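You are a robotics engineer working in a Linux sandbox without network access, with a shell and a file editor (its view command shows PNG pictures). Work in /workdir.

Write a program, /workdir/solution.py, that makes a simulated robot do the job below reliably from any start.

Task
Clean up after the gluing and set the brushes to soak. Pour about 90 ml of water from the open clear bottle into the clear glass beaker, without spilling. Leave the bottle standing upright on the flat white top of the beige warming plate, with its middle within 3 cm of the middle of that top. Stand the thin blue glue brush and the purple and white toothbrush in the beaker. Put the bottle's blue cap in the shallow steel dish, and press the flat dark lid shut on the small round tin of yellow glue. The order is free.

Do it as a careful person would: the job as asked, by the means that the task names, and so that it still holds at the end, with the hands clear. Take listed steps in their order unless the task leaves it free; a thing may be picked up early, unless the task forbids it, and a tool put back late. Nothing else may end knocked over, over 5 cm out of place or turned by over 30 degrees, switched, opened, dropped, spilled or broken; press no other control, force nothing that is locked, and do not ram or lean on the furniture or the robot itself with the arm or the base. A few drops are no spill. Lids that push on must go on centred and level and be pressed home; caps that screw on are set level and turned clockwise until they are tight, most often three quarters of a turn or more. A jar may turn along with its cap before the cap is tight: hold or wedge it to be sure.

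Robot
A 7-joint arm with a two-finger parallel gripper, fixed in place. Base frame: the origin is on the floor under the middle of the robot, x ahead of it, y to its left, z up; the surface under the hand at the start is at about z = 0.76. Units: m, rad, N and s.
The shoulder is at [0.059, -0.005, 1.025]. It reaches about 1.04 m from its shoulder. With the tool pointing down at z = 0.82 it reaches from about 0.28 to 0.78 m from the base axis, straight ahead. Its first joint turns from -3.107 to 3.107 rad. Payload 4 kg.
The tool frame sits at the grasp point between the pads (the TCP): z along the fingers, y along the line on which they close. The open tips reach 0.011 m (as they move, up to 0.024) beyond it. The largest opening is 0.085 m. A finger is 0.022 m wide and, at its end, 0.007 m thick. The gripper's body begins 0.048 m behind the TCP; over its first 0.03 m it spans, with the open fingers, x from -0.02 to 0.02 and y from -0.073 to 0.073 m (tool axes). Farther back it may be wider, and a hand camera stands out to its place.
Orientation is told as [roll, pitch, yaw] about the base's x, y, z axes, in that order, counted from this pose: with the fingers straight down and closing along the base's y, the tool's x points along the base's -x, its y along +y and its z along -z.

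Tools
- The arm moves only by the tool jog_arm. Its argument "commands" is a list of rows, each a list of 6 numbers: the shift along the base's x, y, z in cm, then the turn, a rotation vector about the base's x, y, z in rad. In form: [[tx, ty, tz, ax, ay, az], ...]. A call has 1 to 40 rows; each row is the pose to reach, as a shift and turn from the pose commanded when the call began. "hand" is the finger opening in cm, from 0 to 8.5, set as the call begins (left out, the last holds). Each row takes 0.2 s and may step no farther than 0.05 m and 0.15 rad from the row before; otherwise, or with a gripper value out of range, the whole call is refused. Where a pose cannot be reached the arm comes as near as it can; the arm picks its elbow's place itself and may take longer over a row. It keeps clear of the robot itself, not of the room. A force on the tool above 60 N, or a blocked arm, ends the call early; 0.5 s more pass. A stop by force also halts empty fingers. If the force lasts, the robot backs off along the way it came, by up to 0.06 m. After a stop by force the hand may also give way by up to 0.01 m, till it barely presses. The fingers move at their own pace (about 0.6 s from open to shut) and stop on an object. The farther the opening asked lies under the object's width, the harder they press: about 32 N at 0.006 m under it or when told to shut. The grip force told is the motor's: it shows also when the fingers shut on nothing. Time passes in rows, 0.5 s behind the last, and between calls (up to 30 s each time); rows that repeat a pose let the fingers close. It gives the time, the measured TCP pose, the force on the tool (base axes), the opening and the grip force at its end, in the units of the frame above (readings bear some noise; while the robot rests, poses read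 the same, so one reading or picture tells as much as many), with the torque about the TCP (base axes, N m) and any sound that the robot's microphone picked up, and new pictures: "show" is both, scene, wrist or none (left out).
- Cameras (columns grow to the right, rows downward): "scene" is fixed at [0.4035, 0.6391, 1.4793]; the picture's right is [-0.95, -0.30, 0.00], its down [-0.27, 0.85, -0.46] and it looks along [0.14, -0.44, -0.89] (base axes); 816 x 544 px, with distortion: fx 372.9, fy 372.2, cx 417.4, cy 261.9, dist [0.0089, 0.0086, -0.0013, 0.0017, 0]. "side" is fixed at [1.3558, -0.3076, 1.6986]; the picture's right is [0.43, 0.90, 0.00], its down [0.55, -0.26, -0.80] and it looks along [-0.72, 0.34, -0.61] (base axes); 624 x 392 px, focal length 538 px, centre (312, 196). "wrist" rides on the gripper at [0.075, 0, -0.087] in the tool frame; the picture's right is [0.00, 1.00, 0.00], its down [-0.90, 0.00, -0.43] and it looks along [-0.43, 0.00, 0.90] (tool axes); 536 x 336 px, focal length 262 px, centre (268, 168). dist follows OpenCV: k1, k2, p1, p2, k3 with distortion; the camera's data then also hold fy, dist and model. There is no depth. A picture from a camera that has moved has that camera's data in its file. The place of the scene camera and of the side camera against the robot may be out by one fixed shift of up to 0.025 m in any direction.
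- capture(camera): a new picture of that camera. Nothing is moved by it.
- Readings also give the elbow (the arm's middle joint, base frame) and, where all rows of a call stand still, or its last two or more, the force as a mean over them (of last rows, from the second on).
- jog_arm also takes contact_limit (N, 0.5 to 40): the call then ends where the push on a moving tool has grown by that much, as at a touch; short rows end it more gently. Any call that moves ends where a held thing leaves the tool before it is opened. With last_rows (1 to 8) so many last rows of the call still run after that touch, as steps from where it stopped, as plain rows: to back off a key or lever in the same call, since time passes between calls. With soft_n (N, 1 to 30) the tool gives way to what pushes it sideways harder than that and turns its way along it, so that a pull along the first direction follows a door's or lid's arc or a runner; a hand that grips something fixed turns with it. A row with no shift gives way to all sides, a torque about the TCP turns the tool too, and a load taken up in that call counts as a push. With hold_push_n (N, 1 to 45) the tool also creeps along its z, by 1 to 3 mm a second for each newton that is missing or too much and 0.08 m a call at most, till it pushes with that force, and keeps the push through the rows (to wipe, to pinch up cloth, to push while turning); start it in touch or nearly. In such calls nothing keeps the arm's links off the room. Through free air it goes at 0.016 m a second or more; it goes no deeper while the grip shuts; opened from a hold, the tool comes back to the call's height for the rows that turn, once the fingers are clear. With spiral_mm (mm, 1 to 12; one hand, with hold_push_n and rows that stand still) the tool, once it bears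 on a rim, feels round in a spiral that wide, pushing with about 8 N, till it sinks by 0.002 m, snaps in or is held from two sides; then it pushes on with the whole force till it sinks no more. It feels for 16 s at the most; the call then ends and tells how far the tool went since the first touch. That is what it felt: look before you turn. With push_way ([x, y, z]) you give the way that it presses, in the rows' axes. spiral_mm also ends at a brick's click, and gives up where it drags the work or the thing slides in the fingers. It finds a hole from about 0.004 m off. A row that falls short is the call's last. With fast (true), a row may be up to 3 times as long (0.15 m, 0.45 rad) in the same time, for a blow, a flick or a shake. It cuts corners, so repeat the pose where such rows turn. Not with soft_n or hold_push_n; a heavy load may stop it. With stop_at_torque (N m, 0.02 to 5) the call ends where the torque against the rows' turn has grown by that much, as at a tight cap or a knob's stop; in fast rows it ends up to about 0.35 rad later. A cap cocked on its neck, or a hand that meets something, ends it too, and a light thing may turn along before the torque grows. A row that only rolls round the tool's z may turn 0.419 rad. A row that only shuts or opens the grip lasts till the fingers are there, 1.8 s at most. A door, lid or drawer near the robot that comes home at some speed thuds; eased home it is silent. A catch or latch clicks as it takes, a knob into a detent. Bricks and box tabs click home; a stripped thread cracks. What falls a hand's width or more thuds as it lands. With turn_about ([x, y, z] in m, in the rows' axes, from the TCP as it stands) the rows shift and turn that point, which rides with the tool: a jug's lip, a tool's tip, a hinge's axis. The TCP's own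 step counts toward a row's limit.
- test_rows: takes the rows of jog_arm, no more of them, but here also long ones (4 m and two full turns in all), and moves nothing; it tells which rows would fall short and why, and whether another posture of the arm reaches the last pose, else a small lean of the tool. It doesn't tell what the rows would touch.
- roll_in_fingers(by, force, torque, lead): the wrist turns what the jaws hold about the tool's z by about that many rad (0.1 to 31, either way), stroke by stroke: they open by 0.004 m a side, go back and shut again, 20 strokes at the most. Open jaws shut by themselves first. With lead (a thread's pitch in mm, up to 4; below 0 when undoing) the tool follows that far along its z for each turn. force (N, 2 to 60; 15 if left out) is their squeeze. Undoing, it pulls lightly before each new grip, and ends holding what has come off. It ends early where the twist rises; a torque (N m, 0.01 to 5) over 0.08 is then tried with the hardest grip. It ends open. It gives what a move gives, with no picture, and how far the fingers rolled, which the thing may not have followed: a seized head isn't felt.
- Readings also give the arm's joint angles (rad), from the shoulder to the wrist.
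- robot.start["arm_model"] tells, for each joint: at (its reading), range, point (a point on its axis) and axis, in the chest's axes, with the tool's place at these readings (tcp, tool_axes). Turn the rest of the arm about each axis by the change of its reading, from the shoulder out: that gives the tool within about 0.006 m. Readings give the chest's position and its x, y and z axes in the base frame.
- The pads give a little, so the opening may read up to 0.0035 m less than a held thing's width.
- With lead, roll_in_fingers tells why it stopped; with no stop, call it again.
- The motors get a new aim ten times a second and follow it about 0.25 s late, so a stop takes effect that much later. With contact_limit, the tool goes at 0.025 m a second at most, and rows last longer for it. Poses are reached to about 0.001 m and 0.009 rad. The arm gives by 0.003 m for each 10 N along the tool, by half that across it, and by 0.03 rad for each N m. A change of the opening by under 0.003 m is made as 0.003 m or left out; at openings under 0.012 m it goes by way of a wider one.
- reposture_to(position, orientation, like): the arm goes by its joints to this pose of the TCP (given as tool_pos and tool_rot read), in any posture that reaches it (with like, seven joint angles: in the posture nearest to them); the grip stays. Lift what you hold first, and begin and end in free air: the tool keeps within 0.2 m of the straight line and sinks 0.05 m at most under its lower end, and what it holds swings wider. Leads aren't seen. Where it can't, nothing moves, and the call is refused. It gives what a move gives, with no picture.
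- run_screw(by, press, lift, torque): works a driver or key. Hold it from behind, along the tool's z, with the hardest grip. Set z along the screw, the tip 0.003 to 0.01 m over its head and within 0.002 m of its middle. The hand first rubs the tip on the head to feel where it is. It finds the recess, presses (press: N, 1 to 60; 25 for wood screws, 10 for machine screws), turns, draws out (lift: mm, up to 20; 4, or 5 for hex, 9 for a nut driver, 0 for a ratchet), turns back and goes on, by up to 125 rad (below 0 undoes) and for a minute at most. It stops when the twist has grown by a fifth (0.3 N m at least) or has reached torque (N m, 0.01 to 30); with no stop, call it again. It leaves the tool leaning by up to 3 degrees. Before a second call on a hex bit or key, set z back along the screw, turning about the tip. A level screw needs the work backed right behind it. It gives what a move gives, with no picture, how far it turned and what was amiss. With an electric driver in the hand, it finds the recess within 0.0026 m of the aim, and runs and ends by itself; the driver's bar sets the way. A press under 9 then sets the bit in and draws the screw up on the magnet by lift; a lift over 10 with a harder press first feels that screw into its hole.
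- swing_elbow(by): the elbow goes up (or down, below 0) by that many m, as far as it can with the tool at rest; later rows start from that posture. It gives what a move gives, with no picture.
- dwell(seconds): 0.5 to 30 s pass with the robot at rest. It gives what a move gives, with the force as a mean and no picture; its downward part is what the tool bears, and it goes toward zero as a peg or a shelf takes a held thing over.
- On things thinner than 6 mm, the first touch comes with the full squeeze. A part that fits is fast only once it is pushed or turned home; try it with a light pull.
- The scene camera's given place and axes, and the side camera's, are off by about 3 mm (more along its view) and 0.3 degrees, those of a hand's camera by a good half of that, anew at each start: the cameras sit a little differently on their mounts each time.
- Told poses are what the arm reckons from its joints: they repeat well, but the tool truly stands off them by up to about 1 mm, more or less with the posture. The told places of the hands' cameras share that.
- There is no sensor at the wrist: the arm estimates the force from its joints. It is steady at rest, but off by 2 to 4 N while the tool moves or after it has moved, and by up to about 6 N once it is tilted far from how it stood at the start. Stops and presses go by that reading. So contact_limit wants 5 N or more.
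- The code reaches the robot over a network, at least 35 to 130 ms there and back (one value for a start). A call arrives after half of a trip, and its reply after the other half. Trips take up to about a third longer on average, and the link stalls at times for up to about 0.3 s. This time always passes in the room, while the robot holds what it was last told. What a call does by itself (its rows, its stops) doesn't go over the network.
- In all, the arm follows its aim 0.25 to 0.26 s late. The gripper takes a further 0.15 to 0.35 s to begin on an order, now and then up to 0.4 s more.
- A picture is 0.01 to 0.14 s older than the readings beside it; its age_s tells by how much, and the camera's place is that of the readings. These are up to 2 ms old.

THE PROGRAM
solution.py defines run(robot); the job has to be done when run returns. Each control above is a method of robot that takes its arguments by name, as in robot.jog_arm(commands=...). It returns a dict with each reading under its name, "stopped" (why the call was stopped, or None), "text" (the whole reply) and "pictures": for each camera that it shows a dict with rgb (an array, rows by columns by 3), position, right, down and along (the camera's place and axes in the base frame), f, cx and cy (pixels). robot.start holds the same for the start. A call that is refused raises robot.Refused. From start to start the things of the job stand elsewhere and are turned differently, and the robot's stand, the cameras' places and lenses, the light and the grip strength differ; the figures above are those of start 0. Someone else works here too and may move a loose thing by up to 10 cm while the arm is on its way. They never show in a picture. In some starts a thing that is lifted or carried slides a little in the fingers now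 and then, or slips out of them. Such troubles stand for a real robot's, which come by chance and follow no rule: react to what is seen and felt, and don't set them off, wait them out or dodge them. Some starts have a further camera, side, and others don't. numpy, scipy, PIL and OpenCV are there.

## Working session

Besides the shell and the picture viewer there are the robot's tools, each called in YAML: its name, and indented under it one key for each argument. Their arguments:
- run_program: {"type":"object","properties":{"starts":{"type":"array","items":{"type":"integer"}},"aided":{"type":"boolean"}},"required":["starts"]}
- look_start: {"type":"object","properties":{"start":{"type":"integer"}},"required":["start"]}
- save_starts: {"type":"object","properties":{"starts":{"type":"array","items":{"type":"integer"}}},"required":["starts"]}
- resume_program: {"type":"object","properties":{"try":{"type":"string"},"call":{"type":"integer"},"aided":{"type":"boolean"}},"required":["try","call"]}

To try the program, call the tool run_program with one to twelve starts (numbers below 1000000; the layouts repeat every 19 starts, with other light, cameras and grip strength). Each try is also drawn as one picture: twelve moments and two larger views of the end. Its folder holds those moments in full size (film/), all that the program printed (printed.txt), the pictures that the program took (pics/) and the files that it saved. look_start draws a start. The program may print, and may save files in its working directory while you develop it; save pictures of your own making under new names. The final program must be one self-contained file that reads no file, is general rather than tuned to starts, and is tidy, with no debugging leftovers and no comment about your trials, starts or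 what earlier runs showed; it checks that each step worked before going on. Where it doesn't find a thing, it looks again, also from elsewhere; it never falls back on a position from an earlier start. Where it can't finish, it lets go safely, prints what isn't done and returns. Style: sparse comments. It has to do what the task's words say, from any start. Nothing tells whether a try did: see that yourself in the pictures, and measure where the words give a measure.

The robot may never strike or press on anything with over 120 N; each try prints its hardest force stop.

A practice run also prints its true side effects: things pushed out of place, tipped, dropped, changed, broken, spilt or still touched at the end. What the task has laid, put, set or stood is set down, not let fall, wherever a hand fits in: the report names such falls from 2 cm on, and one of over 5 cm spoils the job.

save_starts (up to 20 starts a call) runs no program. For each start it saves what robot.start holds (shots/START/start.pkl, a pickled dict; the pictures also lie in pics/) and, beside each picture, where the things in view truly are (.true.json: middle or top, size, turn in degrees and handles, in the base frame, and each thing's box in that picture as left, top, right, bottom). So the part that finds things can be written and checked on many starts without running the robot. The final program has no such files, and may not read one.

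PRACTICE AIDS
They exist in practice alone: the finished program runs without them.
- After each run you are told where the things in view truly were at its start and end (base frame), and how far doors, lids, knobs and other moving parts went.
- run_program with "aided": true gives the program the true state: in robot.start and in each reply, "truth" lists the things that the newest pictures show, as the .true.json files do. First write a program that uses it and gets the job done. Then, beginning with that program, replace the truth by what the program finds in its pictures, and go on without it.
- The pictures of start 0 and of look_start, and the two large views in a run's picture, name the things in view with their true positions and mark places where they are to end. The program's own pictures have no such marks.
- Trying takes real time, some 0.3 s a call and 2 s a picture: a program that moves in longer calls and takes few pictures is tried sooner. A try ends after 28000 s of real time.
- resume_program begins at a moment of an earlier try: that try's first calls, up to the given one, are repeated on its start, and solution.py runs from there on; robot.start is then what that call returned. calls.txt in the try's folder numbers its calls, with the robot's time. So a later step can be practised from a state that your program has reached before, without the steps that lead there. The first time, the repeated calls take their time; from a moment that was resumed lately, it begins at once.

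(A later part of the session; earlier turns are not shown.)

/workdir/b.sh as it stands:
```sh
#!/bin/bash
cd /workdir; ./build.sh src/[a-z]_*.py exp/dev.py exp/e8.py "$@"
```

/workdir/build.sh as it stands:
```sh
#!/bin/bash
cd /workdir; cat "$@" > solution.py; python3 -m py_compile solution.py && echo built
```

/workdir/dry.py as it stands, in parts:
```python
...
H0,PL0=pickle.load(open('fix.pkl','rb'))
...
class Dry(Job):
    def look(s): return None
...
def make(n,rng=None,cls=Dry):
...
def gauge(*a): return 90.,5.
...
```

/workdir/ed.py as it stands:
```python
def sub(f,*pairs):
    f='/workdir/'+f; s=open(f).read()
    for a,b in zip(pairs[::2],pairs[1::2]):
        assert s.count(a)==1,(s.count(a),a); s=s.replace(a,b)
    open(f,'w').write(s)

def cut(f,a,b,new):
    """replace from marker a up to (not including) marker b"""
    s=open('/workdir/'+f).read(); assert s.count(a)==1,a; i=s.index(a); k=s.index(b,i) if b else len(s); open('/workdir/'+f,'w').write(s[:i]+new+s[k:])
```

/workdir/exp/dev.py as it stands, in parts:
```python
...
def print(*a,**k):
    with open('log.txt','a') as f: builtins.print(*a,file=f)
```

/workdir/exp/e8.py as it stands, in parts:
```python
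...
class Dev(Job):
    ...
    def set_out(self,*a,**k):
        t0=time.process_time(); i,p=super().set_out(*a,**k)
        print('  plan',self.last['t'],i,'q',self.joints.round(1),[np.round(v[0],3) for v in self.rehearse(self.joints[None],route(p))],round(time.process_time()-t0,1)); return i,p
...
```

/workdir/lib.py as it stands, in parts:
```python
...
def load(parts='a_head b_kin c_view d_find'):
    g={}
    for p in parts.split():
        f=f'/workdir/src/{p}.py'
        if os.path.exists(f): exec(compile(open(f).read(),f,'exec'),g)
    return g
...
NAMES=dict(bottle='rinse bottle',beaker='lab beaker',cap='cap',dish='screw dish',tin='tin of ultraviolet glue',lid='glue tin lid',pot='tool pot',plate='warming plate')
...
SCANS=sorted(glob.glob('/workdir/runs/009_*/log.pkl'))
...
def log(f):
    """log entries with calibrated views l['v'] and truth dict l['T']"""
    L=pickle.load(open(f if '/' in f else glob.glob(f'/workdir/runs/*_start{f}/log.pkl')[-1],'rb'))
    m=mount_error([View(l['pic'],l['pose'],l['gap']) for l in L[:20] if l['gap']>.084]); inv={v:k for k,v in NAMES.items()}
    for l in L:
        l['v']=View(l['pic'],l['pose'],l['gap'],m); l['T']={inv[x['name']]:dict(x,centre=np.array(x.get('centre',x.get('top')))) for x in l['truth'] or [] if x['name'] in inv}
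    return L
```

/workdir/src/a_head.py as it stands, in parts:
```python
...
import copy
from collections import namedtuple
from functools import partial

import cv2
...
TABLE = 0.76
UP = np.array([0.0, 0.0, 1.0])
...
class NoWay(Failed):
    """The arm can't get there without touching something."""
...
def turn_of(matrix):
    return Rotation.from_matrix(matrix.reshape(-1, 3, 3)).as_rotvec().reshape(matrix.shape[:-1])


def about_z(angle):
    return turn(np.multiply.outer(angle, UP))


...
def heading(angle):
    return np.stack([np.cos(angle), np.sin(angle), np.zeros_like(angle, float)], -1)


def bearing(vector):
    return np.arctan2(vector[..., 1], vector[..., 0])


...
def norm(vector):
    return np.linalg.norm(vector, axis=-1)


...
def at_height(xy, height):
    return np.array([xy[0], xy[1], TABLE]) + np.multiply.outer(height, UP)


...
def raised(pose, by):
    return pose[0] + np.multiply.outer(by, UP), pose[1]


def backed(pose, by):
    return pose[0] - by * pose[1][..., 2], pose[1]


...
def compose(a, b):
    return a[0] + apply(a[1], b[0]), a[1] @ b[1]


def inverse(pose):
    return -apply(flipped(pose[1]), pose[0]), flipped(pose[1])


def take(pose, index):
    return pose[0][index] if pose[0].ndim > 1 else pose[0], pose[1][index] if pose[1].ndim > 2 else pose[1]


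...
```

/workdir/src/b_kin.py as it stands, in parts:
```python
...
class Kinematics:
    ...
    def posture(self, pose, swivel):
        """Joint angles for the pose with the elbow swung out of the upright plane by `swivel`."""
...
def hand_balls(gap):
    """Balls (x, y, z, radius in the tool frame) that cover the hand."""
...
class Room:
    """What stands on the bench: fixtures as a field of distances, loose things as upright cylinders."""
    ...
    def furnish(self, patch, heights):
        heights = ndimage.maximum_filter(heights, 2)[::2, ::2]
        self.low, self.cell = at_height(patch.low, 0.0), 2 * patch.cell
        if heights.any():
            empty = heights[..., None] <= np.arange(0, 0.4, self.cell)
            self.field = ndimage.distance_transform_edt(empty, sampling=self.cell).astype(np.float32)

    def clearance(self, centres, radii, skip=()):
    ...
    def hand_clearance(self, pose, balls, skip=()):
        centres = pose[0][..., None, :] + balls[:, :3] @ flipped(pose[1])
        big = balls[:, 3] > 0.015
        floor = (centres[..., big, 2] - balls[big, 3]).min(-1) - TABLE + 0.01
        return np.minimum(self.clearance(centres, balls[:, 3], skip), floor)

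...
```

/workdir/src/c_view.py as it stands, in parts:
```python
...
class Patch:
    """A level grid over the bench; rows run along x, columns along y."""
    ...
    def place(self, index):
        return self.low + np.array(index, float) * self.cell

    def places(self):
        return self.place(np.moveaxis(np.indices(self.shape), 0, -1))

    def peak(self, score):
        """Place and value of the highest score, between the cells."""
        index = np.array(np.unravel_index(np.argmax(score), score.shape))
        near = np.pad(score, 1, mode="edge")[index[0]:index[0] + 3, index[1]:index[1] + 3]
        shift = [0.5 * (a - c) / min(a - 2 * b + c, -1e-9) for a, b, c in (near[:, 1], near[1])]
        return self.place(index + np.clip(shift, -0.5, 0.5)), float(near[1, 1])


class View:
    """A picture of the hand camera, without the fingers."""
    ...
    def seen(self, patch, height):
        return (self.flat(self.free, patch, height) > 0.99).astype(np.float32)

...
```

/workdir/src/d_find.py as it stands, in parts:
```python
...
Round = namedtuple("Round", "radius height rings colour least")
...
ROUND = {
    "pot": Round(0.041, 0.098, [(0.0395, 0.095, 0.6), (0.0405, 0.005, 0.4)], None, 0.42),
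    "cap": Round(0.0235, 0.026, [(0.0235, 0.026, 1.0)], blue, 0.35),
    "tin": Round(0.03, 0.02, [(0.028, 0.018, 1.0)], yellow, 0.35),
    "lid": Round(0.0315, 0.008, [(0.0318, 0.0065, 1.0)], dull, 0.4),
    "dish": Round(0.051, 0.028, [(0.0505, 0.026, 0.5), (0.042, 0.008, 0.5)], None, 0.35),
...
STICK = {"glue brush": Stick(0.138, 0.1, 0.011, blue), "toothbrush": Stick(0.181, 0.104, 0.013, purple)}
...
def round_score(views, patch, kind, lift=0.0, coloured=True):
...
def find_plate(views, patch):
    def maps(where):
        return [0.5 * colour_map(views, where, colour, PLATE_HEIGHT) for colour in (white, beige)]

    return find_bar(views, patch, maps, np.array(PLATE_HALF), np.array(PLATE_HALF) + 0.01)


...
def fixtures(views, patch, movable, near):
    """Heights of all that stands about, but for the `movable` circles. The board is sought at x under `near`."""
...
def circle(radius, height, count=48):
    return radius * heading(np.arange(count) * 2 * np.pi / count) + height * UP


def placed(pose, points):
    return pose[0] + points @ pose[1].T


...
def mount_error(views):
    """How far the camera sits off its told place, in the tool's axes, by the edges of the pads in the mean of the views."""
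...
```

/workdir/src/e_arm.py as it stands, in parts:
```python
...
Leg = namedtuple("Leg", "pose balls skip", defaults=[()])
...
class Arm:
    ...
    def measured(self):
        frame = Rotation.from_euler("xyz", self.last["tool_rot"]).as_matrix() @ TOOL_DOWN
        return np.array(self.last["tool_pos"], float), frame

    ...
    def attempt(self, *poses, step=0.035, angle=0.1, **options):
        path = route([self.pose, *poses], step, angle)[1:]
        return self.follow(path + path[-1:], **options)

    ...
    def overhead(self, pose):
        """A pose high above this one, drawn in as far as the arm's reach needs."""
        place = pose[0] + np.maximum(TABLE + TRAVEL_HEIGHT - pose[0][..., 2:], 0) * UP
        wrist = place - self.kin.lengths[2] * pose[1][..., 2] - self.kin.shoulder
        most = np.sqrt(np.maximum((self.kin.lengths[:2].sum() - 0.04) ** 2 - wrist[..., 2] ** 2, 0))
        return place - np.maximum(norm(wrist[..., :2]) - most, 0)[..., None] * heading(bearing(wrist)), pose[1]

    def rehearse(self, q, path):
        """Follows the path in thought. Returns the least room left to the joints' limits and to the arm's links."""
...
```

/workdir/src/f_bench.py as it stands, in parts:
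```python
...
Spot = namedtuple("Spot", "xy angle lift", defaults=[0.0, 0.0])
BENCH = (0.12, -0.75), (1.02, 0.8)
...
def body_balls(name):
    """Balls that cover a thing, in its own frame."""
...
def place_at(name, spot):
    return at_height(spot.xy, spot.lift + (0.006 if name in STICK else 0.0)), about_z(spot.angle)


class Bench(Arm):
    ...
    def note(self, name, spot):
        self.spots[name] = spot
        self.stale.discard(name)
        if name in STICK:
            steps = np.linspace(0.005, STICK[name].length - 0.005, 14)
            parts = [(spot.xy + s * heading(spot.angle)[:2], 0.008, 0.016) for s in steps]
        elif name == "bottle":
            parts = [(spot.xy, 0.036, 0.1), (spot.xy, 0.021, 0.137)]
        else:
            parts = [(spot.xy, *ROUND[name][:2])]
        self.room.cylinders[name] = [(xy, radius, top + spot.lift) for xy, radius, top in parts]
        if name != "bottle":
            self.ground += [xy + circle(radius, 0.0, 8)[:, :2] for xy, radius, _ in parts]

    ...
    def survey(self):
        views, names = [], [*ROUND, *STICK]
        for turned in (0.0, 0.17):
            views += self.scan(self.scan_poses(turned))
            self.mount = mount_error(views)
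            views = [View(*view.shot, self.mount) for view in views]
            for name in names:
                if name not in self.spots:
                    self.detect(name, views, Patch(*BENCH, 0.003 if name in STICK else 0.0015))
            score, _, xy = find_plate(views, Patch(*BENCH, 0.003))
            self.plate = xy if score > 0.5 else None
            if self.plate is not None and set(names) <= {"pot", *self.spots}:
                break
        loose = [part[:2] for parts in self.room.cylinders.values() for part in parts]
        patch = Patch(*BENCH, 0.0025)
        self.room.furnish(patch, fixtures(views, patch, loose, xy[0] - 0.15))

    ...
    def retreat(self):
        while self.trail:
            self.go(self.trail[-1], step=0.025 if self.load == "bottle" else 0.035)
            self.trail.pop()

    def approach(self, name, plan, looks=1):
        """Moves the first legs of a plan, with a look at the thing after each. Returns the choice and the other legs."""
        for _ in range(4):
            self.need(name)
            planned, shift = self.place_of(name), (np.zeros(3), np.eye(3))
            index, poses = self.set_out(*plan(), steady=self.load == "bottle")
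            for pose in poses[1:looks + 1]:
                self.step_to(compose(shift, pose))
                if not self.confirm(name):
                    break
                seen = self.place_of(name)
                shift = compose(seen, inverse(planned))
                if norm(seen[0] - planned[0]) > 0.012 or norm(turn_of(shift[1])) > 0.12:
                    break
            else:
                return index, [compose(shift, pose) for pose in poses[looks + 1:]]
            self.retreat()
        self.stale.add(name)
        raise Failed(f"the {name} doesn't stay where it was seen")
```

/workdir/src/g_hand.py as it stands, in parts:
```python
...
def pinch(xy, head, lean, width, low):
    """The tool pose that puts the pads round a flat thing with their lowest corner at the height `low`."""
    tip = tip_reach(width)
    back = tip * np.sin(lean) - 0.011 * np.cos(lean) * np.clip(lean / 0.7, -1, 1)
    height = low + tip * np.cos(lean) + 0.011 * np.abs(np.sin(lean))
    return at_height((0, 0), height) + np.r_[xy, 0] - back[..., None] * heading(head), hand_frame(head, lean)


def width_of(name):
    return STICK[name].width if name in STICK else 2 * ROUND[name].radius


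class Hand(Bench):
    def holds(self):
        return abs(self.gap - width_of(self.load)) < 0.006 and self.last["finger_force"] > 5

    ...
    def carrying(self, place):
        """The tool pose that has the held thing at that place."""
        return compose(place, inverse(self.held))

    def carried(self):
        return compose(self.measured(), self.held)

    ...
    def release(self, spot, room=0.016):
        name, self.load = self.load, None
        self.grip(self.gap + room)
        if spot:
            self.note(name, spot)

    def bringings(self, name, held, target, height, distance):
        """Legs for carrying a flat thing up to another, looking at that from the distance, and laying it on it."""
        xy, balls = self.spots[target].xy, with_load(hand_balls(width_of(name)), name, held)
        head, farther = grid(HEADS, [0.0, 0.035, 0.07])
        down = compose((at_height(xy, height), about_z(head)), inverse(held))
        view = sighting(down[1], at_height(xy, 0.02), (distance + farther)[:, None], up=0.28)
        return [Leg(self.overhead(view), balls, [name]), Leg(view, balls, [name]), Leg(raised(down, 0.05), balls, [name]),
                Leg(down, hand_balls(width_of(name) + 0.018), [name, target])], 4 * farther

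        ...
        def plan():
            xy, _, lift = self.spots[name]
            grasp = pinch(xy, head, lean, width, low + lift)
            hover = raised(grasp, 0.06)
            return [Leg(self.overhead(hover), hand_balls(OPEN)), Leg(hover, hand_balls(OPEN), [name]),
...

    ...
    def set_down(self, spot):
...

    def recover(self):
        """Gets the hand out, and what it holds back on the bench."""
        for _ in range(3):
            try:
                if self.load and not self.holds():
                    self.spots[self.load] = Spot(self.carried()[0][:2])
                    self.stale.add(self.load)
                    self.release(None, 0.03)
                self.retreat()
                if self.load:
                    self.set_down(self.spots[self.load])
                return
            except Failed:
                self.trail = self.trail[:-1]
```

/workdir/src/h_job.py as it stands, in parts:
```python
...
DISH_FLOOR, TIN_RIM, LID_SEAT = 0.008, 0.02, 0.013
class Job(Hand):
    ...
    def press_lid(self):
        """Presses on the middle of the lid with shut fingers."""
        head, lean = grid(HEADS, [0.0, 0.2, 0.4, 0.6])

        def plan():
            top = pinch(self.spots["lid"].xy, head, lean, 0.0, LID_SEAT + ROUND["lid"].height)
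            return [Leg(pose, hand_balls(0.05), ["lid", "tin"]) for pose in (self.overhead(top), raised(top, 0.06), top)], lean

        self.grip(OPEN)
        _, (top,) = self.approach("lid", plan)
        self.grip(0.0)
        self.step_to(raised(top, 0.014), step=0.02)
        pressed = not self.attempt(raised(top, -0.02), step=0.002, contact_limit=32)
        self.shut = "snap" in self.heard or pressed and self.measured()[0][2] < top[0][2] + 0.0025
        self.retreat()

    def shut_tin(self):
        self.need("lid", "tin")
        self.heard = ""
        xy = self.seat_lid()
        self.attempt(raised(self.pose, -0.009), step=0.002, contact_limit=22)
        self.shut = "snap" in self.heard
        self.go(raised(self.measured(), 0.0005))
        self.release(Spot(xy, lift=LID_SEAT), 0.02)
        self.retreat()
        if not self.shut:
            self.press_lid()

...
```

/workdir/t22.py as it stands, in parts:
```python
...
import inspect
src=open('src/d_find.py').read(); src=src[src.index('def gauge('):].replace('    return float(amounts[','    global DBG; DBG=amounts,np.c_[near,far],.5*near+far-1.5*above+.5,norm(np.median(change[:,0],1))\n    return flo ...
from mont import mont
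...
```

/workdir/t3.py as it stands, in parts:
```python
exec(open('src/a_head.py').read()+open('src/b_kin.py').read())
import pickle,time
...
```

View /workdir/v/s.jpg

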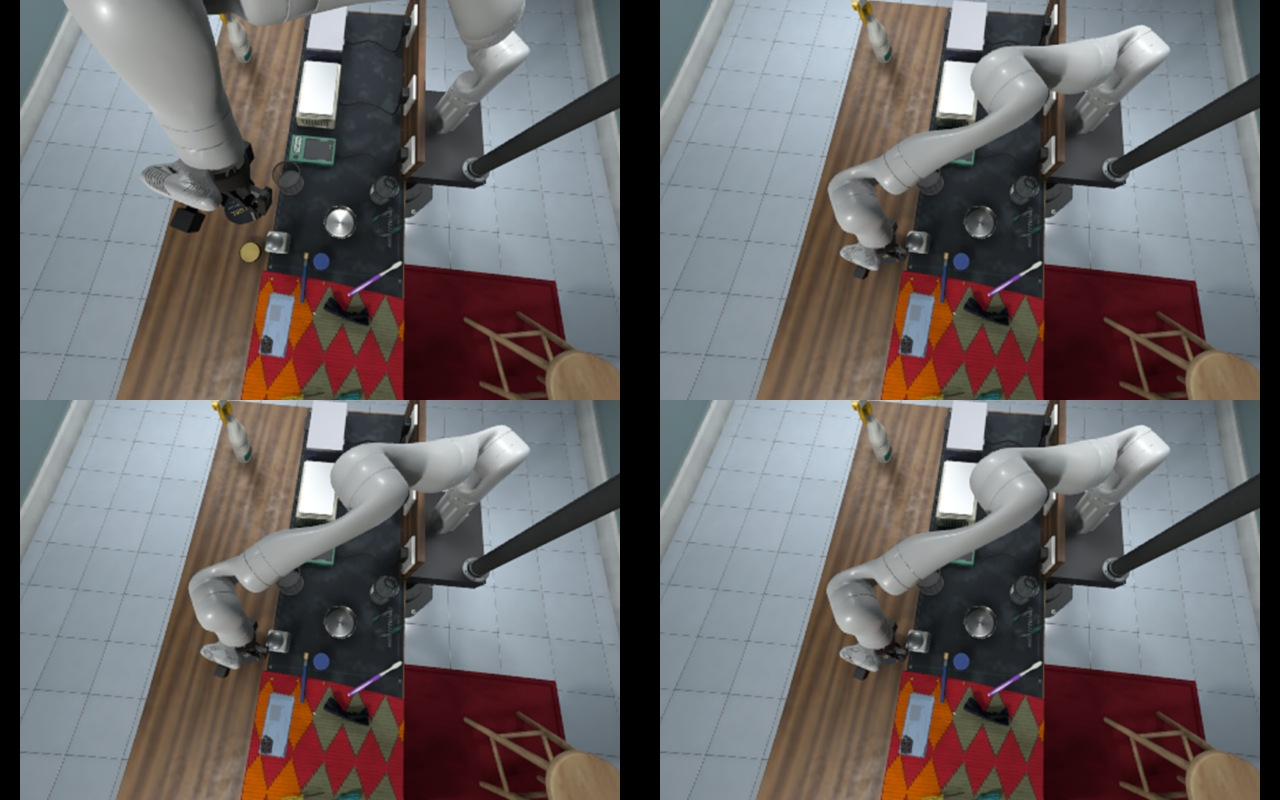

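```bash
cd /workdir && cat > t27.py <<'E'
from lib import *
L=log('100'); V=[l['v'] for l in L[:20]]; fr=L[21]['pose'][1]; print(fr.round(3), L[21]['pose'][0])
P=Patch((0.12,-0.75),(1.02,0.8),0.0025); T={}
for l in L[:20]: T.update(l['T'])
mv=[(T[k]['centre'][:2],ROUND[k].radius) for k in ROUND]+[(np.array(T[k]['centre'][:2])+s*heading(np.radians(T[k]['yaw']))[:2],.007) for k in STICK for s in np.linspace(-.5,.5,12)*STICK[k].length]
room=Room(); room.furnish(P,fixtures(V,P,mv,T['plate']['centre'][0]-.15))
for gap,z in ((.063,.802),(.063,.7975),(.081,.8025),(.081,.7975)):
    b=hand_balls(gap); c=np.array([.6419,.5144,z])+b[:,:3]@fr.T
    d=np.abs(c-[.56,.48,.797])-[.029,.029,.037]; box=norm(np.maximum(d,0))+np.minimum(d.max(1),0)-b[:,3]
    f=np.hypot(*(c[:,:2]-[.56,.48]).T)-.025; h=c[:,2]-.76-.092; cyl=np.hypot(np.maximum(f,0),np.maximum(h,0))-b[:,3]
    m=np.array([room.clearance(c[i:i+1],b[i:i+1,3]) for i in range(len(b))])
    print(gap,z,'box',box.min().round(4),b[box.argmin()].round(3),'cyl',cyl.min().round(4),b[cyl.argmin()].round(3),'map',m.min().round(4),b[m.argmin()].round(3))
for l in L[19:]:
    print([ (x['centre'],x.get('yaw')) for x in l['truth'] or [] if 'disp' in x['name']], l['t'])
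E
python3 t27.py; grep -n "" runs/013_start100/calls.txt | sed -n '40,75p' | cut -c1-150
```

```text
[[ 0.254  0.964  0.08 ]
 [ 0.921 -0.267  0.283]
 [ 0.294  0.002 -0.956]] [0.6237 0.4528 0.8493]
0.063 0.802 box -0.0056 [ 0.    -0.046 -0.026  0.018] cyl -0.0011 [ 0.    -0.049 -0.052  0.021] map 0.0017 [ 0.    -0.046 -0.026  0.018]
0.063 0.7975 box -0.0074 [ 0.    -0.049 -0.052  0.021] cyl -0.0011 [ 0.    -0.049 -0.052  0.021] map -0.0005 [ 0.    -0.046 -0.026  0.018]
0.081 0.8025 box -0.007 [ 0.    -0.054 -0.032  0.018] cyl -0.0036 [ 0.    -0.053 -0.055  0.021] map 0.001 [ 0.    -0.054 -0.032  0.018]
0.081 0.7975 box -0.007 [ 0.    -0.054 -0.032  0.018] cyl -0.0038 [ 0.    -0.053 -0.055  0.021] map -0.0035 [ 0.    -0.054 -0.032  0.018]
[] 47.0
[([0.56, 0.48, 0.797], -90.0)] 82.6
[([0.56, 0.48, 0.797], -90.0)] 103.7
[([0.548, 0.468, 0.797], -94.0)] 204.4
[([0.548, 0.468, 0.797], -94.0)] 226.3
[([0.548, 0.468, 0.797], -94.0)] 231.3
[([0.548, 0.468, 0.797], -94.0)] 233.3
[([0.548, 0.468, 0.797], -94.0)] 234.9
[([0.548, 0.468, 0.797], -94.0)] 236.6
40:40 47.1 s capture
41:41 74.6 s jog_arm
42:42 80.4 s reposture_to
43:43 82.6 s jog_arm
44:44 82.7 s capture
45:45 84.6 s jog_arm
46:46 88.0 s jog_arm
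47:47 90.3 s jog_arm
48:48 91.5 s jog_arm
49:49 93.7 s jog_arm
50:50 101.5 s reposture_to
51:51 103.7 s jog_arm
52:52 103.8 s capture
53:53 105.2 s jog_arm
54:54 106.4 s jog_arm
55:55 107.4 s jog_arm
56:56 108.4 s jog_arm
57:57 110.5 s jog_arm
58:58 111.5 s jog_arm
59:59 112.5 s jog_arm
60:60 113.5 s jog_arm
61:61 115.5 s jog_arm
62:62 116.5 s jog_arm
63:63 117.5 s jog_arm
64:64 118.6 s jog_arm
65:65 120.7 s jog_arm
66:66 121.7 s jog_arm
67:67 122.7 s jog_arm
68:68 123.7 s jog_arm
69:69 125.6 s jog_arm
70:70 126.8 s jog_arm
71:71 127.8 s jog_arm
72:72 128.8 s jog_arm
73:73 130.7 s jog_arm
74:74 131.7 s jog_arm
75:75 132.7 s jog_arm
```

```bash
cd /workdir && cat dry.py t9.py
```

```text
exec(open('/workdir/fake.py').read())
import lib,os
if not os.path.exists('fix.pkl'):
    V,T=lib.scan(lib.SCANS[5]); P=Patch(*BENCH,.0025); pl=np.array(T['plate']['centre'][:2])
    mv=[(T[k]['centre'][:2],ROUND[k].radius) for k in ROUND]+[(np.array(T[k]['centre'][:2])+s*heading(np.radians(T[k]['yaw']))[:2],.007) for k in STICK for s in np.linspace(-.5,.5,12)*STICK[k].length]
    H=fixtures(V,P,mv,pl[0]-.15); rel=P.places()-pl
    H[rel[...,0]<-.24]=0; H[(rel[...,0]<-.291)&(rel[...,0]>-.327)&(rel[...,1]<.293)&(rel[...,1]>-.43)]=.176
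    for dy in (.23,.03,-.24): H[(rel[...,0]<-.258)&(rel[...,0]>=-.291)&(abs(rel[...,1]-dy)<.024)]=.132
    pickle.dump((H,pl),open('fix.pkl','wb'))
H0,PL0=pickle.load(open('fix.pkl','rb'))
def layout(n):
    T={}
    for f in glob.glob(f'shots/{n}/pics/*.true.json'):
        d=json.load(open(f))
        for x in (d if isinstance(d,list) else d.get('things',d)): T[x['name']]=x
    pl=np.array(T['warming plate'].get('centre',T['warming plate'].get('top'))[:2]); S={'pot':Spot(pl+[.058,.318]),'lid':Spot(pl+[-.047,.32])}
    for k,v in lib.NAMES.items():
        if v in T and k!='plate':
            c=np.array(T[v]['centre'][:2]); a=np.radians(T[v]['yaw'])
            S[k]=Spot(c-STICK[k].length/2*heading(a)[:2],a) if k in STICK else Spot(c)
    return pl,S
class Dry(Job):
    def look(s): return None
    def confirm(s,n): return True
    def close_on(s,n,*a):
        s.robot.width=STICK[n].width if n in STICK else 2*ROUND[n].radius; super().close_on(n,*a)
    def release(s,*a): s.robot.width=0; super().release(*a)
    def ways(s,legs,cost,from_here=False):
        for i,p,q,sc in super().ways(legs,cost,from_here):
            ll=([legs[0]._replace(pose=s.pose)] if from_here else [])+[l._replace(pose=take(l.pose,i)) for l in legs]
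            c=min(s.room.hand_clearance(x,b.balls,b.skip) for a,b in zip(ll,ll[1:]) for x in line(a.pose,b.pose,.02,.15))
            s.info=(i,round(float(c)*1000),round(float(s.rehearse(q[None],route([l.pose for l in ll]))[0][0]),2)); yield i,p,q,sc
    def refit(s,v): pass
    def press_lid(s): pass
    def inspect(s,p): super().inspect(p)
    def set_out(s,*a,**k):
        keep=[]
        if len(a)>2: f=a[2]; a=(*a[:2],lambda i:(keep.append(s.info),f(i))[1])
        r=super().set_out(*a,**k); s.log.append(keep[-1] if keep else s.info); return r
    def flowing(s): return s.carried()[1][2,2]<.1
def make(n,rng=None,cls=Dry):
    pl,S=layout(n); j=cls(Robot()); j.plate=pl; j.log=[]; P=Patch(*BENCH,.0025)
    H=ndimage.shift(H0,np.round((pl-PL0)/P.cell),order=0); j.room.furnish(P,H)
    for k,s in S.items(): j.note(k,s)
    if rng is not None:
        for k in rng.permutation([k for k in S if k!='pot']):
            for _ in range(30):
                s=Spot(S[k].xy+rng.uniform(.04,.1)*heading(rng.uniform(0,6.3))[:2],S[k].angle+(k in STICK)*rng.uniform(-.5,.5)); j.note(k,s)
                c=np.array([[*xy,TABLE+.008] for xy,r,_ in j.room.cylinders[k]]); r=np.array([r for _,r,_ in j.room.cylinders[k]])
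                if min(j.room.clearance(c[i:i+1]+[[0,0,0]],r[i],[k]) for i in range(len(c)))>.012 and (c[:,0]-r).min()>pl[0]-.315: break
            else: j.note(k,S[k])
    return j

def gauge(*a): return 90.,5.
def fit_ring(v,xy,*a): return xy
exec(open('dry.py').read())
seed=int(sys.argv[1]); which=sys.argv[2]; ns=eval(sys.argv[3]) if len(sys.argv)>3 else range(19)
for n in ns:
    j=make(n,np.random.default_rng(seed*100+n) if seed else None); print(n,end=' '); t0=time.time()
    steps=dict(w=(j.pour,()),p=(j.park_bottle,()),c=(j.stow_cap,()),l=(j.shut_tin,()),g=(j.soak,('glue brush',)),t=(j.soak,('toothbrush',)))
    if 'w' not in which: j.note('bottle',Spot(j.plate,0,.074))
    for k in which:
        fn,a=steps[k]; j.log=[]
        try: fn(*a); print(k,' '.join(f'{c}/{s}' for i,c,s in j.log),end=' | ')
        except Failed as e: print(k,'FAIL',len(j.log),e,end=' | '); j.load=None; j.robot.width=0; j.trail=[]
    print(round(time.time()-t0),flush=True)
```

```bash
cd /workdir && python3 - <<'E'
import re
s=open('dry.py').read()
s=s.replace("def gauge(*a): return 90.,5.","def gauge(*a): return 90.")
s=s.replace("    def look(s): return None\n","    def look(s): return None\n")
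s=s.replace("H0,PL0=pickle.load(open('fix.pkl','rb'))\n","H0,PL0=pickle.load(open('fix.pkl','rb'))\nrel=Patch(*BENCH,.0025).places()-PL0-[.063,.51]\nif os.environ.get('EXACT'):\n    H0[np.abs(rel).max(-1)<.06]=0; H0[np.abs(rel).max(-1)<.028]=.074; H0[norm(rel)<.023]=.092\n")
open('dry.py','w').write(s)
E
cat > t28.py <<'E'
exec(open('dry.py').read())
j=make(5); print(j.spots['tin'],j.plate+[.063,.51])
heads=np.arange(72)*np.pi/36
for lean in np.arange(-.3,.85,.1):
    g=inverse(pinch((0,0),np.zeros(1),np.array([lean]),.063,.0015)); held=compose(take(g,0),(TABLE*UP,np.eye(3)))
    down=compose((at_height(j.spots['tin'].xy,.013),about_z(heads)),inverse(held))
    c=j.room.hand_clearance(down,hand_balls(.081),['tin','lid'])
    best=np.full(72,-1.)
    for sw in (0,-.35,.35,-.7,.7):
        q=j.kin.posture(down,np.full(72,sw)); s,l=j.rehearse(q,[down]); best=np.maximum(best,np.where(l>0,s,-1))
    ok=best>.08
    print(round(lean,1),' '.join(f'{round(np.degrees(h))}:{round(1000*x)}' for h,x in zip(heads[ok],c[ok]) if x>-.002))
E
EXACT=1 python3 t28.py
```

```text
Spot(xy=array([0.643, 0.516]), angle=0.0, lift=0.0) [0.56 0.48]
-0.3 170:5 235:3 240:4 245:1
-0.2 230:-1 235:4 240:8 245:5 250:0
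-0.1 
0.0 
0.1 
0.2 5:3 10:2 15:3 20:2 25:3 30:2 35:3 40:2 45:3 50:4 55:7 60:8 65:5 70:0
0.3 50:-1 55:1 60:4 65:1 350:1 355:-2
0.4 60:0 345:1
0.5 
0.6 
0.7 
0.8 
```

```bash
cd /workdir && cat ed.py && cp -r src bak/src_$(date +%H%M) && python3 - <<'E'
from ed import *
sub('src/d_find.py','''    "cap": Round(0.0235''','''    "dispenser": Round(0.03, 0.093, [(0.0235, 0.089, 1.0)], None, 0.5),
    "cap": Round(0.0235''')
sub('src/f_bench.py','''        else:
            parts = [(spot.xy, *ROUND[name][:2])]
''','''        elif name == "dispenser":
            corners = spot.xy + 0.028 * heading(spot.angle + np.arange(1, 8, 2) * np.pi / 4)[:, :2]
            parts = [(spot.xy, 0.03, 0.076), (spot.xy, 0.025, 0.093)] + [(xy, 0.011, 0.076) for xy in corners]
        else:
            parts = [(spot.xy, *ROUND[name][:2])]
''',
'''            score, _, xy = find_plate(views, Patch(*BENCH, 0.003))
            self.plate = xy if score > 0.5 else None
            if self.plate is not None and set(names) <= {"pot", *self.spots}:
                break
''','''            score, angle, xy = find_plate(views, Patch(*BENCH, 0.003))
            self.plate = xy if score > 0.5 else None
            if self.plate is not None and set(names) <= {"pot", "dispenser", *self.spots}:
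                break
        if "dispenser" in self.spots:
            self.note("dispenser", self.spots["dispenser"]._replace(angle=angle))
''',
'''            index, poses = self.set_out(*plan(), steady=self.load == "bottle")
''','''            legs, *merits = plan()
            index, poses = self.set_out(legs, *merits, steady=self.load == "bottle")
''',
'''                if norm(seen[0] - planned[0]) > 0.012 or norm(turn_of(shift[1])) > 0.12:
                    break
''','''                clear = min(self.room.hand_clearance(compose(shift, p), *leg[1:]) for p, leg in zip(poses[1:], legs[1:]))
                if norm(seen[0] - planned[0]) > 0.012 or norm(turn_of(shift[1])) > 0.12 or clear < -0.002:
                    break
''')
cut('src/g_hand.py','    def recover(self):','@@END','''    def put_back(self):
        """Sets what is held down where it came from, or else on a free place near there."""
        home, body = self.spots[self.load], body_balls(self.load)
        for offset in np.r_[np.zeros((1, 3)), circle(0.02, 0.0, 6), circle(0.045, 0.0, 10)]:
            spot = home._replace(xy=home.xy + offset[:2], lift=home.lift * (self.load == "bottle"))
            clear = self.room.clearance(placed(place_at(self.load, spot), body[:, :3]), body[:, 3])
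            if spot.lift or clear > (0.004 if offset.any() else -0.004):
                with suppress(NoWay):
                    return self.set_down(spot)
        raise NoWay(f"there is no place for the {self.load}")

    def let_go(self):
        """Lowers what is held till it rests on something, and takes the hand off it."""
        (place, frame), name = self.carried(), self.load
        spot = Spot(place[:2], bearing(frame[:, 0]))
        down = self.carrying(place_at(name, spot))
        self.attempt((self.pose[0], down[1]))
        self.attempt(raised(down, -0.005), step=0.005, contact_limit=6)
        self.release(spot)
        self.stale.add(name)
        self.attempt(backed(self.pose, 0.09), self.overhead(backed(self.pose, 0.09)))

    def recover(self):
        """Gets the hand out, and what it holds back on the bench."""
        for _ in range(3):
            try:
                if self.load and not self.holds():
                    self.spots[self.load] = Spot(self.carried()[0][:2])
                    self.stale.add(self.load)
                    self.release(None, 0.03)
                self.retreat()
                return self.put_back() if self.load else None
            except Failed:
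                self.trail = self.trail[:-1]
        self.trail = []
        if self.load:
            self.let_go()
''') if False else None
E
tail -20 src/g_hand.py
```

```text
def sub(f,*pairs):
    f='/workdir/'+f; s=open(f).read()
    for a,b in zip(pairs[::2],pairs[1::2]):
        assert s.count(a)==1,(s.count(a),a); s=s.replace(a,b)
    open(f,'w').write(s)

def cut(f,a,b,new):
    """replace from marker a up to (not including) marker b"""
    s=open('/workdir/'+f).read(); assert s.count(a)==1,a; i=s.index(a); k=s.index(b,i) if b else len(s); open('/workdir/'+f,'w').write(s[:i]+new+s[k:])
        self.touch_down(down)
        self.release(spot)
        self.trail = [above]
        self.go(away, step=0.015)
        self.retreat()

    def recover(self):
        """Gets the hand out, and what it holds back on the bench."""
        for _ in range(3):
            try:
                if self.load and not self.holds():
                    self.spots[self.load] = Spot(self.carried()[0][:2])
                    self.stale.add(self.load)
                    self.release(None, 0.03)
                self.retreat()
                if self.load:
                    self.set_down(self.spots[self.load])
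                return
            except Failed:
                self.trail = self.trail[:-1]
```

```bash
cd /workdir && python3 - <<'E'
from ed import *
cut('src/g_hand.py','    def recover(self):','','''    def put_back(self):
        """Sets what is held down where it came from, or else on a free place near there."""
        home, body = self.spots[self.load], body_balls(self.load)
        offsets = np.r_[np.zeros((1, 3)), circle(0.02, 0.0, 6), circle(0.045, 0.0, 8), circle(0.075, 0.0, 10)]
        spots = [Spot(home.xy + offset[:2], home.angle) for offset in offsets]
        spots = [s for s in spots if self.room.clearance(placed(place_at(self.load, s), body[:, :3]), body[:, 3]) > 0]
        for spot in [home] * (self.load == "bottle" and home.lift > 0) + spots:
            with suppress(NoWay):
                return self.set_down(spot)
        raise NoWay(f"there is no place for the {self.load}")

    def let_go(self):
        """Lowers what is held till it rests on something, and takes the hand off it."""
        (place, frame), name = self.carried(), self.load
        spot = Spot(place[:2], bearing(frame[:, 0]))
        down = self.carrying(place_at(name, spot))
        self.attempt((self.pose[0], down[1]), step=0.02)
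        self.attempt(raised(down, -0.005), step=0.005, contact_limit=6)
        self.release(spot)
        self.stale.add(name)
        self.attempt(backed(self.pose, 0.09), self.overhead(backed(self.pose, 0.09)), step=0.015)

    def recover(self):
        """Gets the hand out, and what it holds back on the bench."""
        for _ in range(3):
            try:
                if self.load and not self.holds():
                    self.spots[self.load] = Spot(self.carried()[0][:2])
                    self.stale.add(self.load)
                    self.release(None, 0.03)
                self.retreat()
                return self.put_back() if self.load else None
            except Failed:
                self.trail = self.trail[:-1]
        self.trail = []
        if self.load:
            self.let_go()
''')
sub('src/a_head.py','from collections import namedtuple\n','from collections import namedtuple\nfrom contextlib import suppress\n')
sub('src/h_job.py','''        pressed = not self.attempt(raised(top, -0.02), step=0.002, contact_limit=32)
        self.shut = "snap" in self.heard or pressed and self.measured()[0][2] < top[0][2] + 0.0025
''','''        for depth in 0.012, 0.018, 0.024, 0.03:
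            self.attempt(raised(top, -depth), step=0.002)
            self.shut = "snap" in self.heard or self.last["force"][2] > 27 and self.measured()[0][2] < top[0][2]
            if self.shut or self.last["force"][2] > 30:
                break
''',
"self.release(Spot(xy, lift=LID_SEAT), 0.02)","self.release(Spot(xy, lift=LID_SEAT))",
)
sub('src/g_hand.py',"Leg(down, hand_balls(width_of(name) + 0.018)","Leg(down, hand_balls(width_of(name) + 0.016)")
E
cat > t29.py <<'E'
from lib import *
G2=load('a_head b_kin c_view d_find e_arm f_bench')
import glob
for f in SCANS+sorted(glob.glob('runs/01[23]_*/log.pkl')):
    L=pickle.load(open(f,'rb'))[:20]; L=[l for l in L if l['gap']>.084]; m=mount_error([View(l['pic'],l['pose'],l['gap']) for l in L]); V=[View(l['pic'],l['pose'],l['gap'],m) for l in L]; T={}
    for l in L:
        for x in l['truth'] or []: T.setdefault(x['name'],dict(x,centre=x.get('centre',x.get('top'))))
    P=Patch((0.12, -0.75), (1.02, 0.8),.0015); print(f.split('/')[-2],end=' ')
    for k,n in [('dispenser','alcohol dispenser')]+[(k,NAMES[k]) for k in ROUND if k in NAMES]:
        S=round_score(V,P,ROUND[k]); xy,s=P.peak(S); S[norm(P.places()-xy)<.03]=0
        print(k[:4],f'{s:.2f}/{S.max():.2f}',round(1000*norm(xy-T[n]['centre'][:2]),1),end=' | ')
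    print(flush=True)
E
python3 t29.py
```

```text
009_start57 disp 0.70/0.32 1.3 | pot 0.74/0.32 0.8 | cap 0.84/0.11 1.7 | tin 0.89/0.26 1.5 | lid 0.87/0.37 1.2 | dish 0.64/0.45 1.4 | bott 0.55/0.29 0.8 | beak 0.49/0.44 3.1 | 
009_start63 disp 0.70/0.35 2.0 | pot 0.77/0.29 1.0 | cap 0.74/0.10 1.1 | tin 0.84/0.24 1.2 | lid 0.84/0.40 1.0 | dish 0.61/0.50 2.3 | bott 0.52/0.28 0.7 | beak 0.47/0.44 4.1 | 
009_start64 disp 0.79/0.35 0.4 | pot 0.76/0.34 0.4 | cap 0.90/0.15 0.5 | tin 0.89/0.38 0.7 | lid 0.87/0.46 0.4 | dish 0.67/0.48 0.1 | bott 0.60/0.26 0.2 | beak 0.56/0.53 2.0 | 
009_start66 disp 0.69/0.31 0.5 | pot 0.76/0.31 0.2 | cap 0.90/0.11 0.4 | tin 0.89/0.26 0.4 | lid 0.88/0.49 0.4 | dish 0.70/0.47 1.4 | bott 0.42/0.28 0.9 | beak 0.47/0.43 1.7 | 
009_start71 disp 0.76/0.33 1.6 | pot 0.77/0.31 1.3 | cap 0.87/0.11 1.6 | tin 0.88/0.30 1.5 | lid 0.82/0.48 1.6 | dish 0.65/0.47 2.2 | bott 0.51/0.24 1.6 | beak 0.55/0.48 2.6 | 
009_start72 disp 0.70/0.30 1.0 | pot 0.78/0.30 0.6 | cap 0.80/0.11 0.4 | tin 0.84/0.28 1.5 | lid 0.87/0.43 0.5 | dish 0.63/0.50 1.2 | bott 0.56/0.28 0.2 | beak 0.54/0.47 1.4 | 
009_start75 disp 0.74/0.30 1.2 | pot 0.77/0.26 1.7 | cap 0.86/0.12 2.3 | tin 0.87/0.27 2.1 | lid 0.87/0.44 1.9 | dish 0.66/0.46 1.8 | bott 0.39/0.27 1.1 | beak 0.40/0.40 321.6 | 
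012_start102 disp 0.78/0.33 0.4 | pot 0.75/0.28 0.0 | cap 0.89/0.11 0.7 | tin 0.89/0.38 0.5 | lid 0.86/0.42 0.3 | dish 0.66/0.47 0.5 | bott 0.55/0.27 0.5 | beak 0.45/0.39 211.4 | 
012_start107 disp 0.71/0.31 1.7 | pot 0.76/0.29 0.7 | cap 0.88/0.10 0.4 | tin 0.87/0.25 0.9 | lid 0.86/0.41 0.6 | dish 0.62/0.45 0.8 | bott 0.41/0.27 0.5 | beak 0.47/0.47 1.7 | 
012_start95 disp 0.72/0.31 1.3 | pot 0.75/0.32 1.0 | cap 0.86/0.11 0.8 | tin 0.89/0.24 0.7 | lid 0.88/0.42 0.9 | dish 0.64/0.46 1.4 | bott 0.56/0.29 0.9 | beak 0.52/0.43 2.1 | 
012_start96 disp 0.66/0.30 0.5 | pot 0.76/0.30 0.5 | cap 0.87/0.11 0.9 | tin 0.84/0.27 0.9 | lid 0.78/0.41 0.6 | dish 0.59/0.43 1.4 | bott 0.50/0.23 0.4 | beak 0.41/0.41 125.9 | 
013_start100 disp 0.71/0.29 2.6 | pot 0.74/0.23 2.2 | cap 0.84/0.10 2.4 | tin 0.82/0.20 3.2 | lid 0.82/0.39 2.7 | dish 0.59/0.47 3.0 | bott 0.48/0.25 1.8 | beak 0.41/0.41 99.3 | 
013_start102 disp 0.79/0.33 0.3 | pot 0.75/0.28 0.1 | cap 0.89/0.11 0.8 | tin 0.89/0.37 0.5 | lid 0.86/0.42 0.2 | dish 0.66/0.48 0.3 | bott 0.56/0.27 0.5 | beak 0.45/0.39 211.4 | 
013_start103 disp 0.76/0.43 1.9 | pot 0.78/0.25 1.5 | cap 0.88/0.11 0.9 | tin 0.88/0.32 1.9 | lid 0.84/0.44 1.2 | dish 0.67/0.49 1.6 | bott 0.53/0.25 1.1 | beak 0.44/0.42 346.0 | 
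013_start96 disp 0.66/0.30 0.1 | pot 0.76/0.31 0.7 | cap 0.87/0.11 1.0 | tin 0.85/0.28 0.8 | lid 0.78/0.42 0.8 | dish 0.60/0.43 1.4 | bott 0.51/0.24 0.3 | beak 0.42/0.42 125.7 | 
```

```bash
cd /workdir && python3 - <<'E'
from ed import *
sub('dry.py',"""if os.environ.get('EXACT'):
    H0[np.abs(rel).max(-1)<.06]=0; H0[np.abs(rel).max(-1)<.028]=.074; H0[norm(rel)<.023]=.092
""","H0[np.abs(rel).max(-1)<.06]=0\n","S={'pot':Spot(pl+[.058,.318]),","S={'pot':Spot(pl+[.058,.318]),'dispenser':Spot(pl+[.063,.51]),","if k!='pot'])","if k not in('pot','dispenser')])")
E
cat fake.py | head -40; (timeout 500 python3 t9.py 0 clgt "range(0,19,2)" > v/a.txt &  timeout 500 python3 t9.py 0 clgt "range(1,19,2)" > v/b.txt; wait); cat v/a.txt v/b.txt
```

```text
"""Offline dry run: a kinematic stand-in for the robot; the things are where the scan says."""
import sys,pickle,glob,json,traceback,time,numpy as np
src=''.join(open(f).read() for f in sorted(glob.glob('/workdir/src/[a-z]_*.py')))
exec(compile(src,'all','exec'))
START=pickle.load(open('/workdir/shots/0/start.pkl','rb'))
class Robot:
    class Refused(Exception): pass
    def __init__(s):
        s.start=START; s.k=Kinematics(START); s.q=np.array(START['joint angles']); s.gap=.085; s.t=0; s.width=0
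        p,r,_,_=s.k.forward(s.q[None]); s.pose=(p[0],r[0])
    def reply(s,stopped=None):
        return {'tool_pos':s.pose[0],'tool_rot':Rotation.from_matrix(s.pose[1]@TOOL_DOWN).as_euler('xyz'),'joint angles':s.q,'finger_gap':s.gap,'finger_force':30,'stopped':stopped,'text':'','t':s.t}
    def jog_arm(s,commands,hand=None,**o):
        p0,r0=s.pose
        if hand is not None: s.gap=max(hand/100,s.width)
        for c in commands:
            s.pose=(p0+np.array(c[:3])/100,turn(np.array(c[3:]))@r0); q,e,_=s.k.track(s.q[None],s.pose); s.q=q[0]; s.t+=.2
            if e[0]>.003 or s.k.slack(s.q)<0: print('   SHORT',e,s.q.round(2)); return s.reply('short')
        return s.reply()
    def reposture_to(s,position,orientation,like):
        s.pose=(np.array(position),Rotation.from_euler('xyz',orientation).as_matrix()@TOOL_DOWN); s.q=np.array(like); s.t+=3; return s.reply()
    def dwell(s,seconds): s.t+=seconds; return s.reply()
0 c 26/0.42 30/0.61 | l 22/0.56 27/0.61 | g 8/0.51 3/0.36 | t 39/0.31 27/0.36 | 7
2 c 32/0.43 30/0.64 | l 22/0.56 39/0.59 | g 1/0.32 19/0.58 | t 38/0.53 27/0.4 | 7
4 c 35/0.44 30/0.43 | l 22/0.66 48/0.6 | g 27/0.32 33/0.42 35/0.41 12/0.39 | t 14/0.55 27/0.46 | 13
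6 c 35/0.44 30/0.67 | l 24/0.63 24/0.42 | g 20/0.4 26/0.47 24/0.47 4/0.16 | t 27/0.57 27/0.16 | 40
8 c 26/0.58 30/0.5 | l 22/0.44 48/0.6 | g 29/0.38 12/0.45 | t 38/0.35 27/0.45 | 7
10 c 35/0.47 29/0.65 | l 22/0.69 27/0.74 | g 38/0.64 12/0.4 | t 5/0.34 26/0.46 | 7
12 c 28/0.43 30/0.64 | l 22/0.56 24/0.16 | g 23/0.69 12/0.43 | t 26/0.55 27/0.43 | 7
14 c 34/0.48 30/0.41 | l 16/0.52 50/0.41 | g 2/0.3 20/0.46 | t 9/0.39 26/0.41 27/0.5 26/0.45 | 13
16 c 17/0.39 30/0.65 | l 23/0.66 43/0.54 | g 39/0.4 31/0.54 19/0.48 9/0.35 | t 2/0.46 27/0.39 | 14
18 c 26/0.47 30/0.71 | l 22/0.69 1/0.43 | g 31/0.46 27/0.47 23/0.48 9/0.39 | t 38/0.59 27/0.45 | 13
1 c 27/0.4 30/0.63 | l 23/0.57 26/0.46 | g 12/0.79 20/0.39 | t 24/0.62 18/0.43 | 7
3 c 25/0.5 30/0.7 | l 22/0.69 27/0.82 | g 23/0.15 9/0.43 | t 38/0.59 27/0.43 | 7
5 c 24/0.4 29/0.64 | l 22/0.59 4/0.57 | g 33/0.44 39/0.19 29/0.88 12/0.38 | t 28/0.32 27/0.38 | 13
7 c 28/0.6 30/0.5 | l 22/0.52 37/0.79 | g 33/0.38 9/0.37 | t 39/0.39 25/0.32 38/0.39 27/0.21 | 10
9 c 28/0.47 30/0.49 | l 10/0.66 15/0.41 | g 30/0.48 39/0.34 36/0.62 12/0.4 | t 27/0.47 38/0.4 23/0.43 27/0.42 | 18
11 c 28/0.48 27/0.67 | l 22/0.66 39/0.66 | g 17/0.43 20/0.26 39/0.39 12/0.4 | t 28/0.43 27/0.4 | 13
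13 c 28/0.43 30/0.69 | l 22/0.69 48/0.67 | g 19/0.5 18/0.4 14/0.35 9/0.42 | t 38/0.48 27/0.42 | 14
15 c 25/0.36 30/0.62 | l 23/0.59 43/0.5 | g 10/0.52 5/0.18 26/0.42 9/0.32 | t 10/0.46 27/0.29 | 15
17 c 25/0.32 30/0.54 | l 18/0.66 25/0.34 | g 9/0.42 13/0.2 23/0.54 20/0.32 | t 23/0.48 35/0.34 28/0.46 27/0.32 | 19
```

```bash
cd /workdir && ./b.sh
```

```text
built
```

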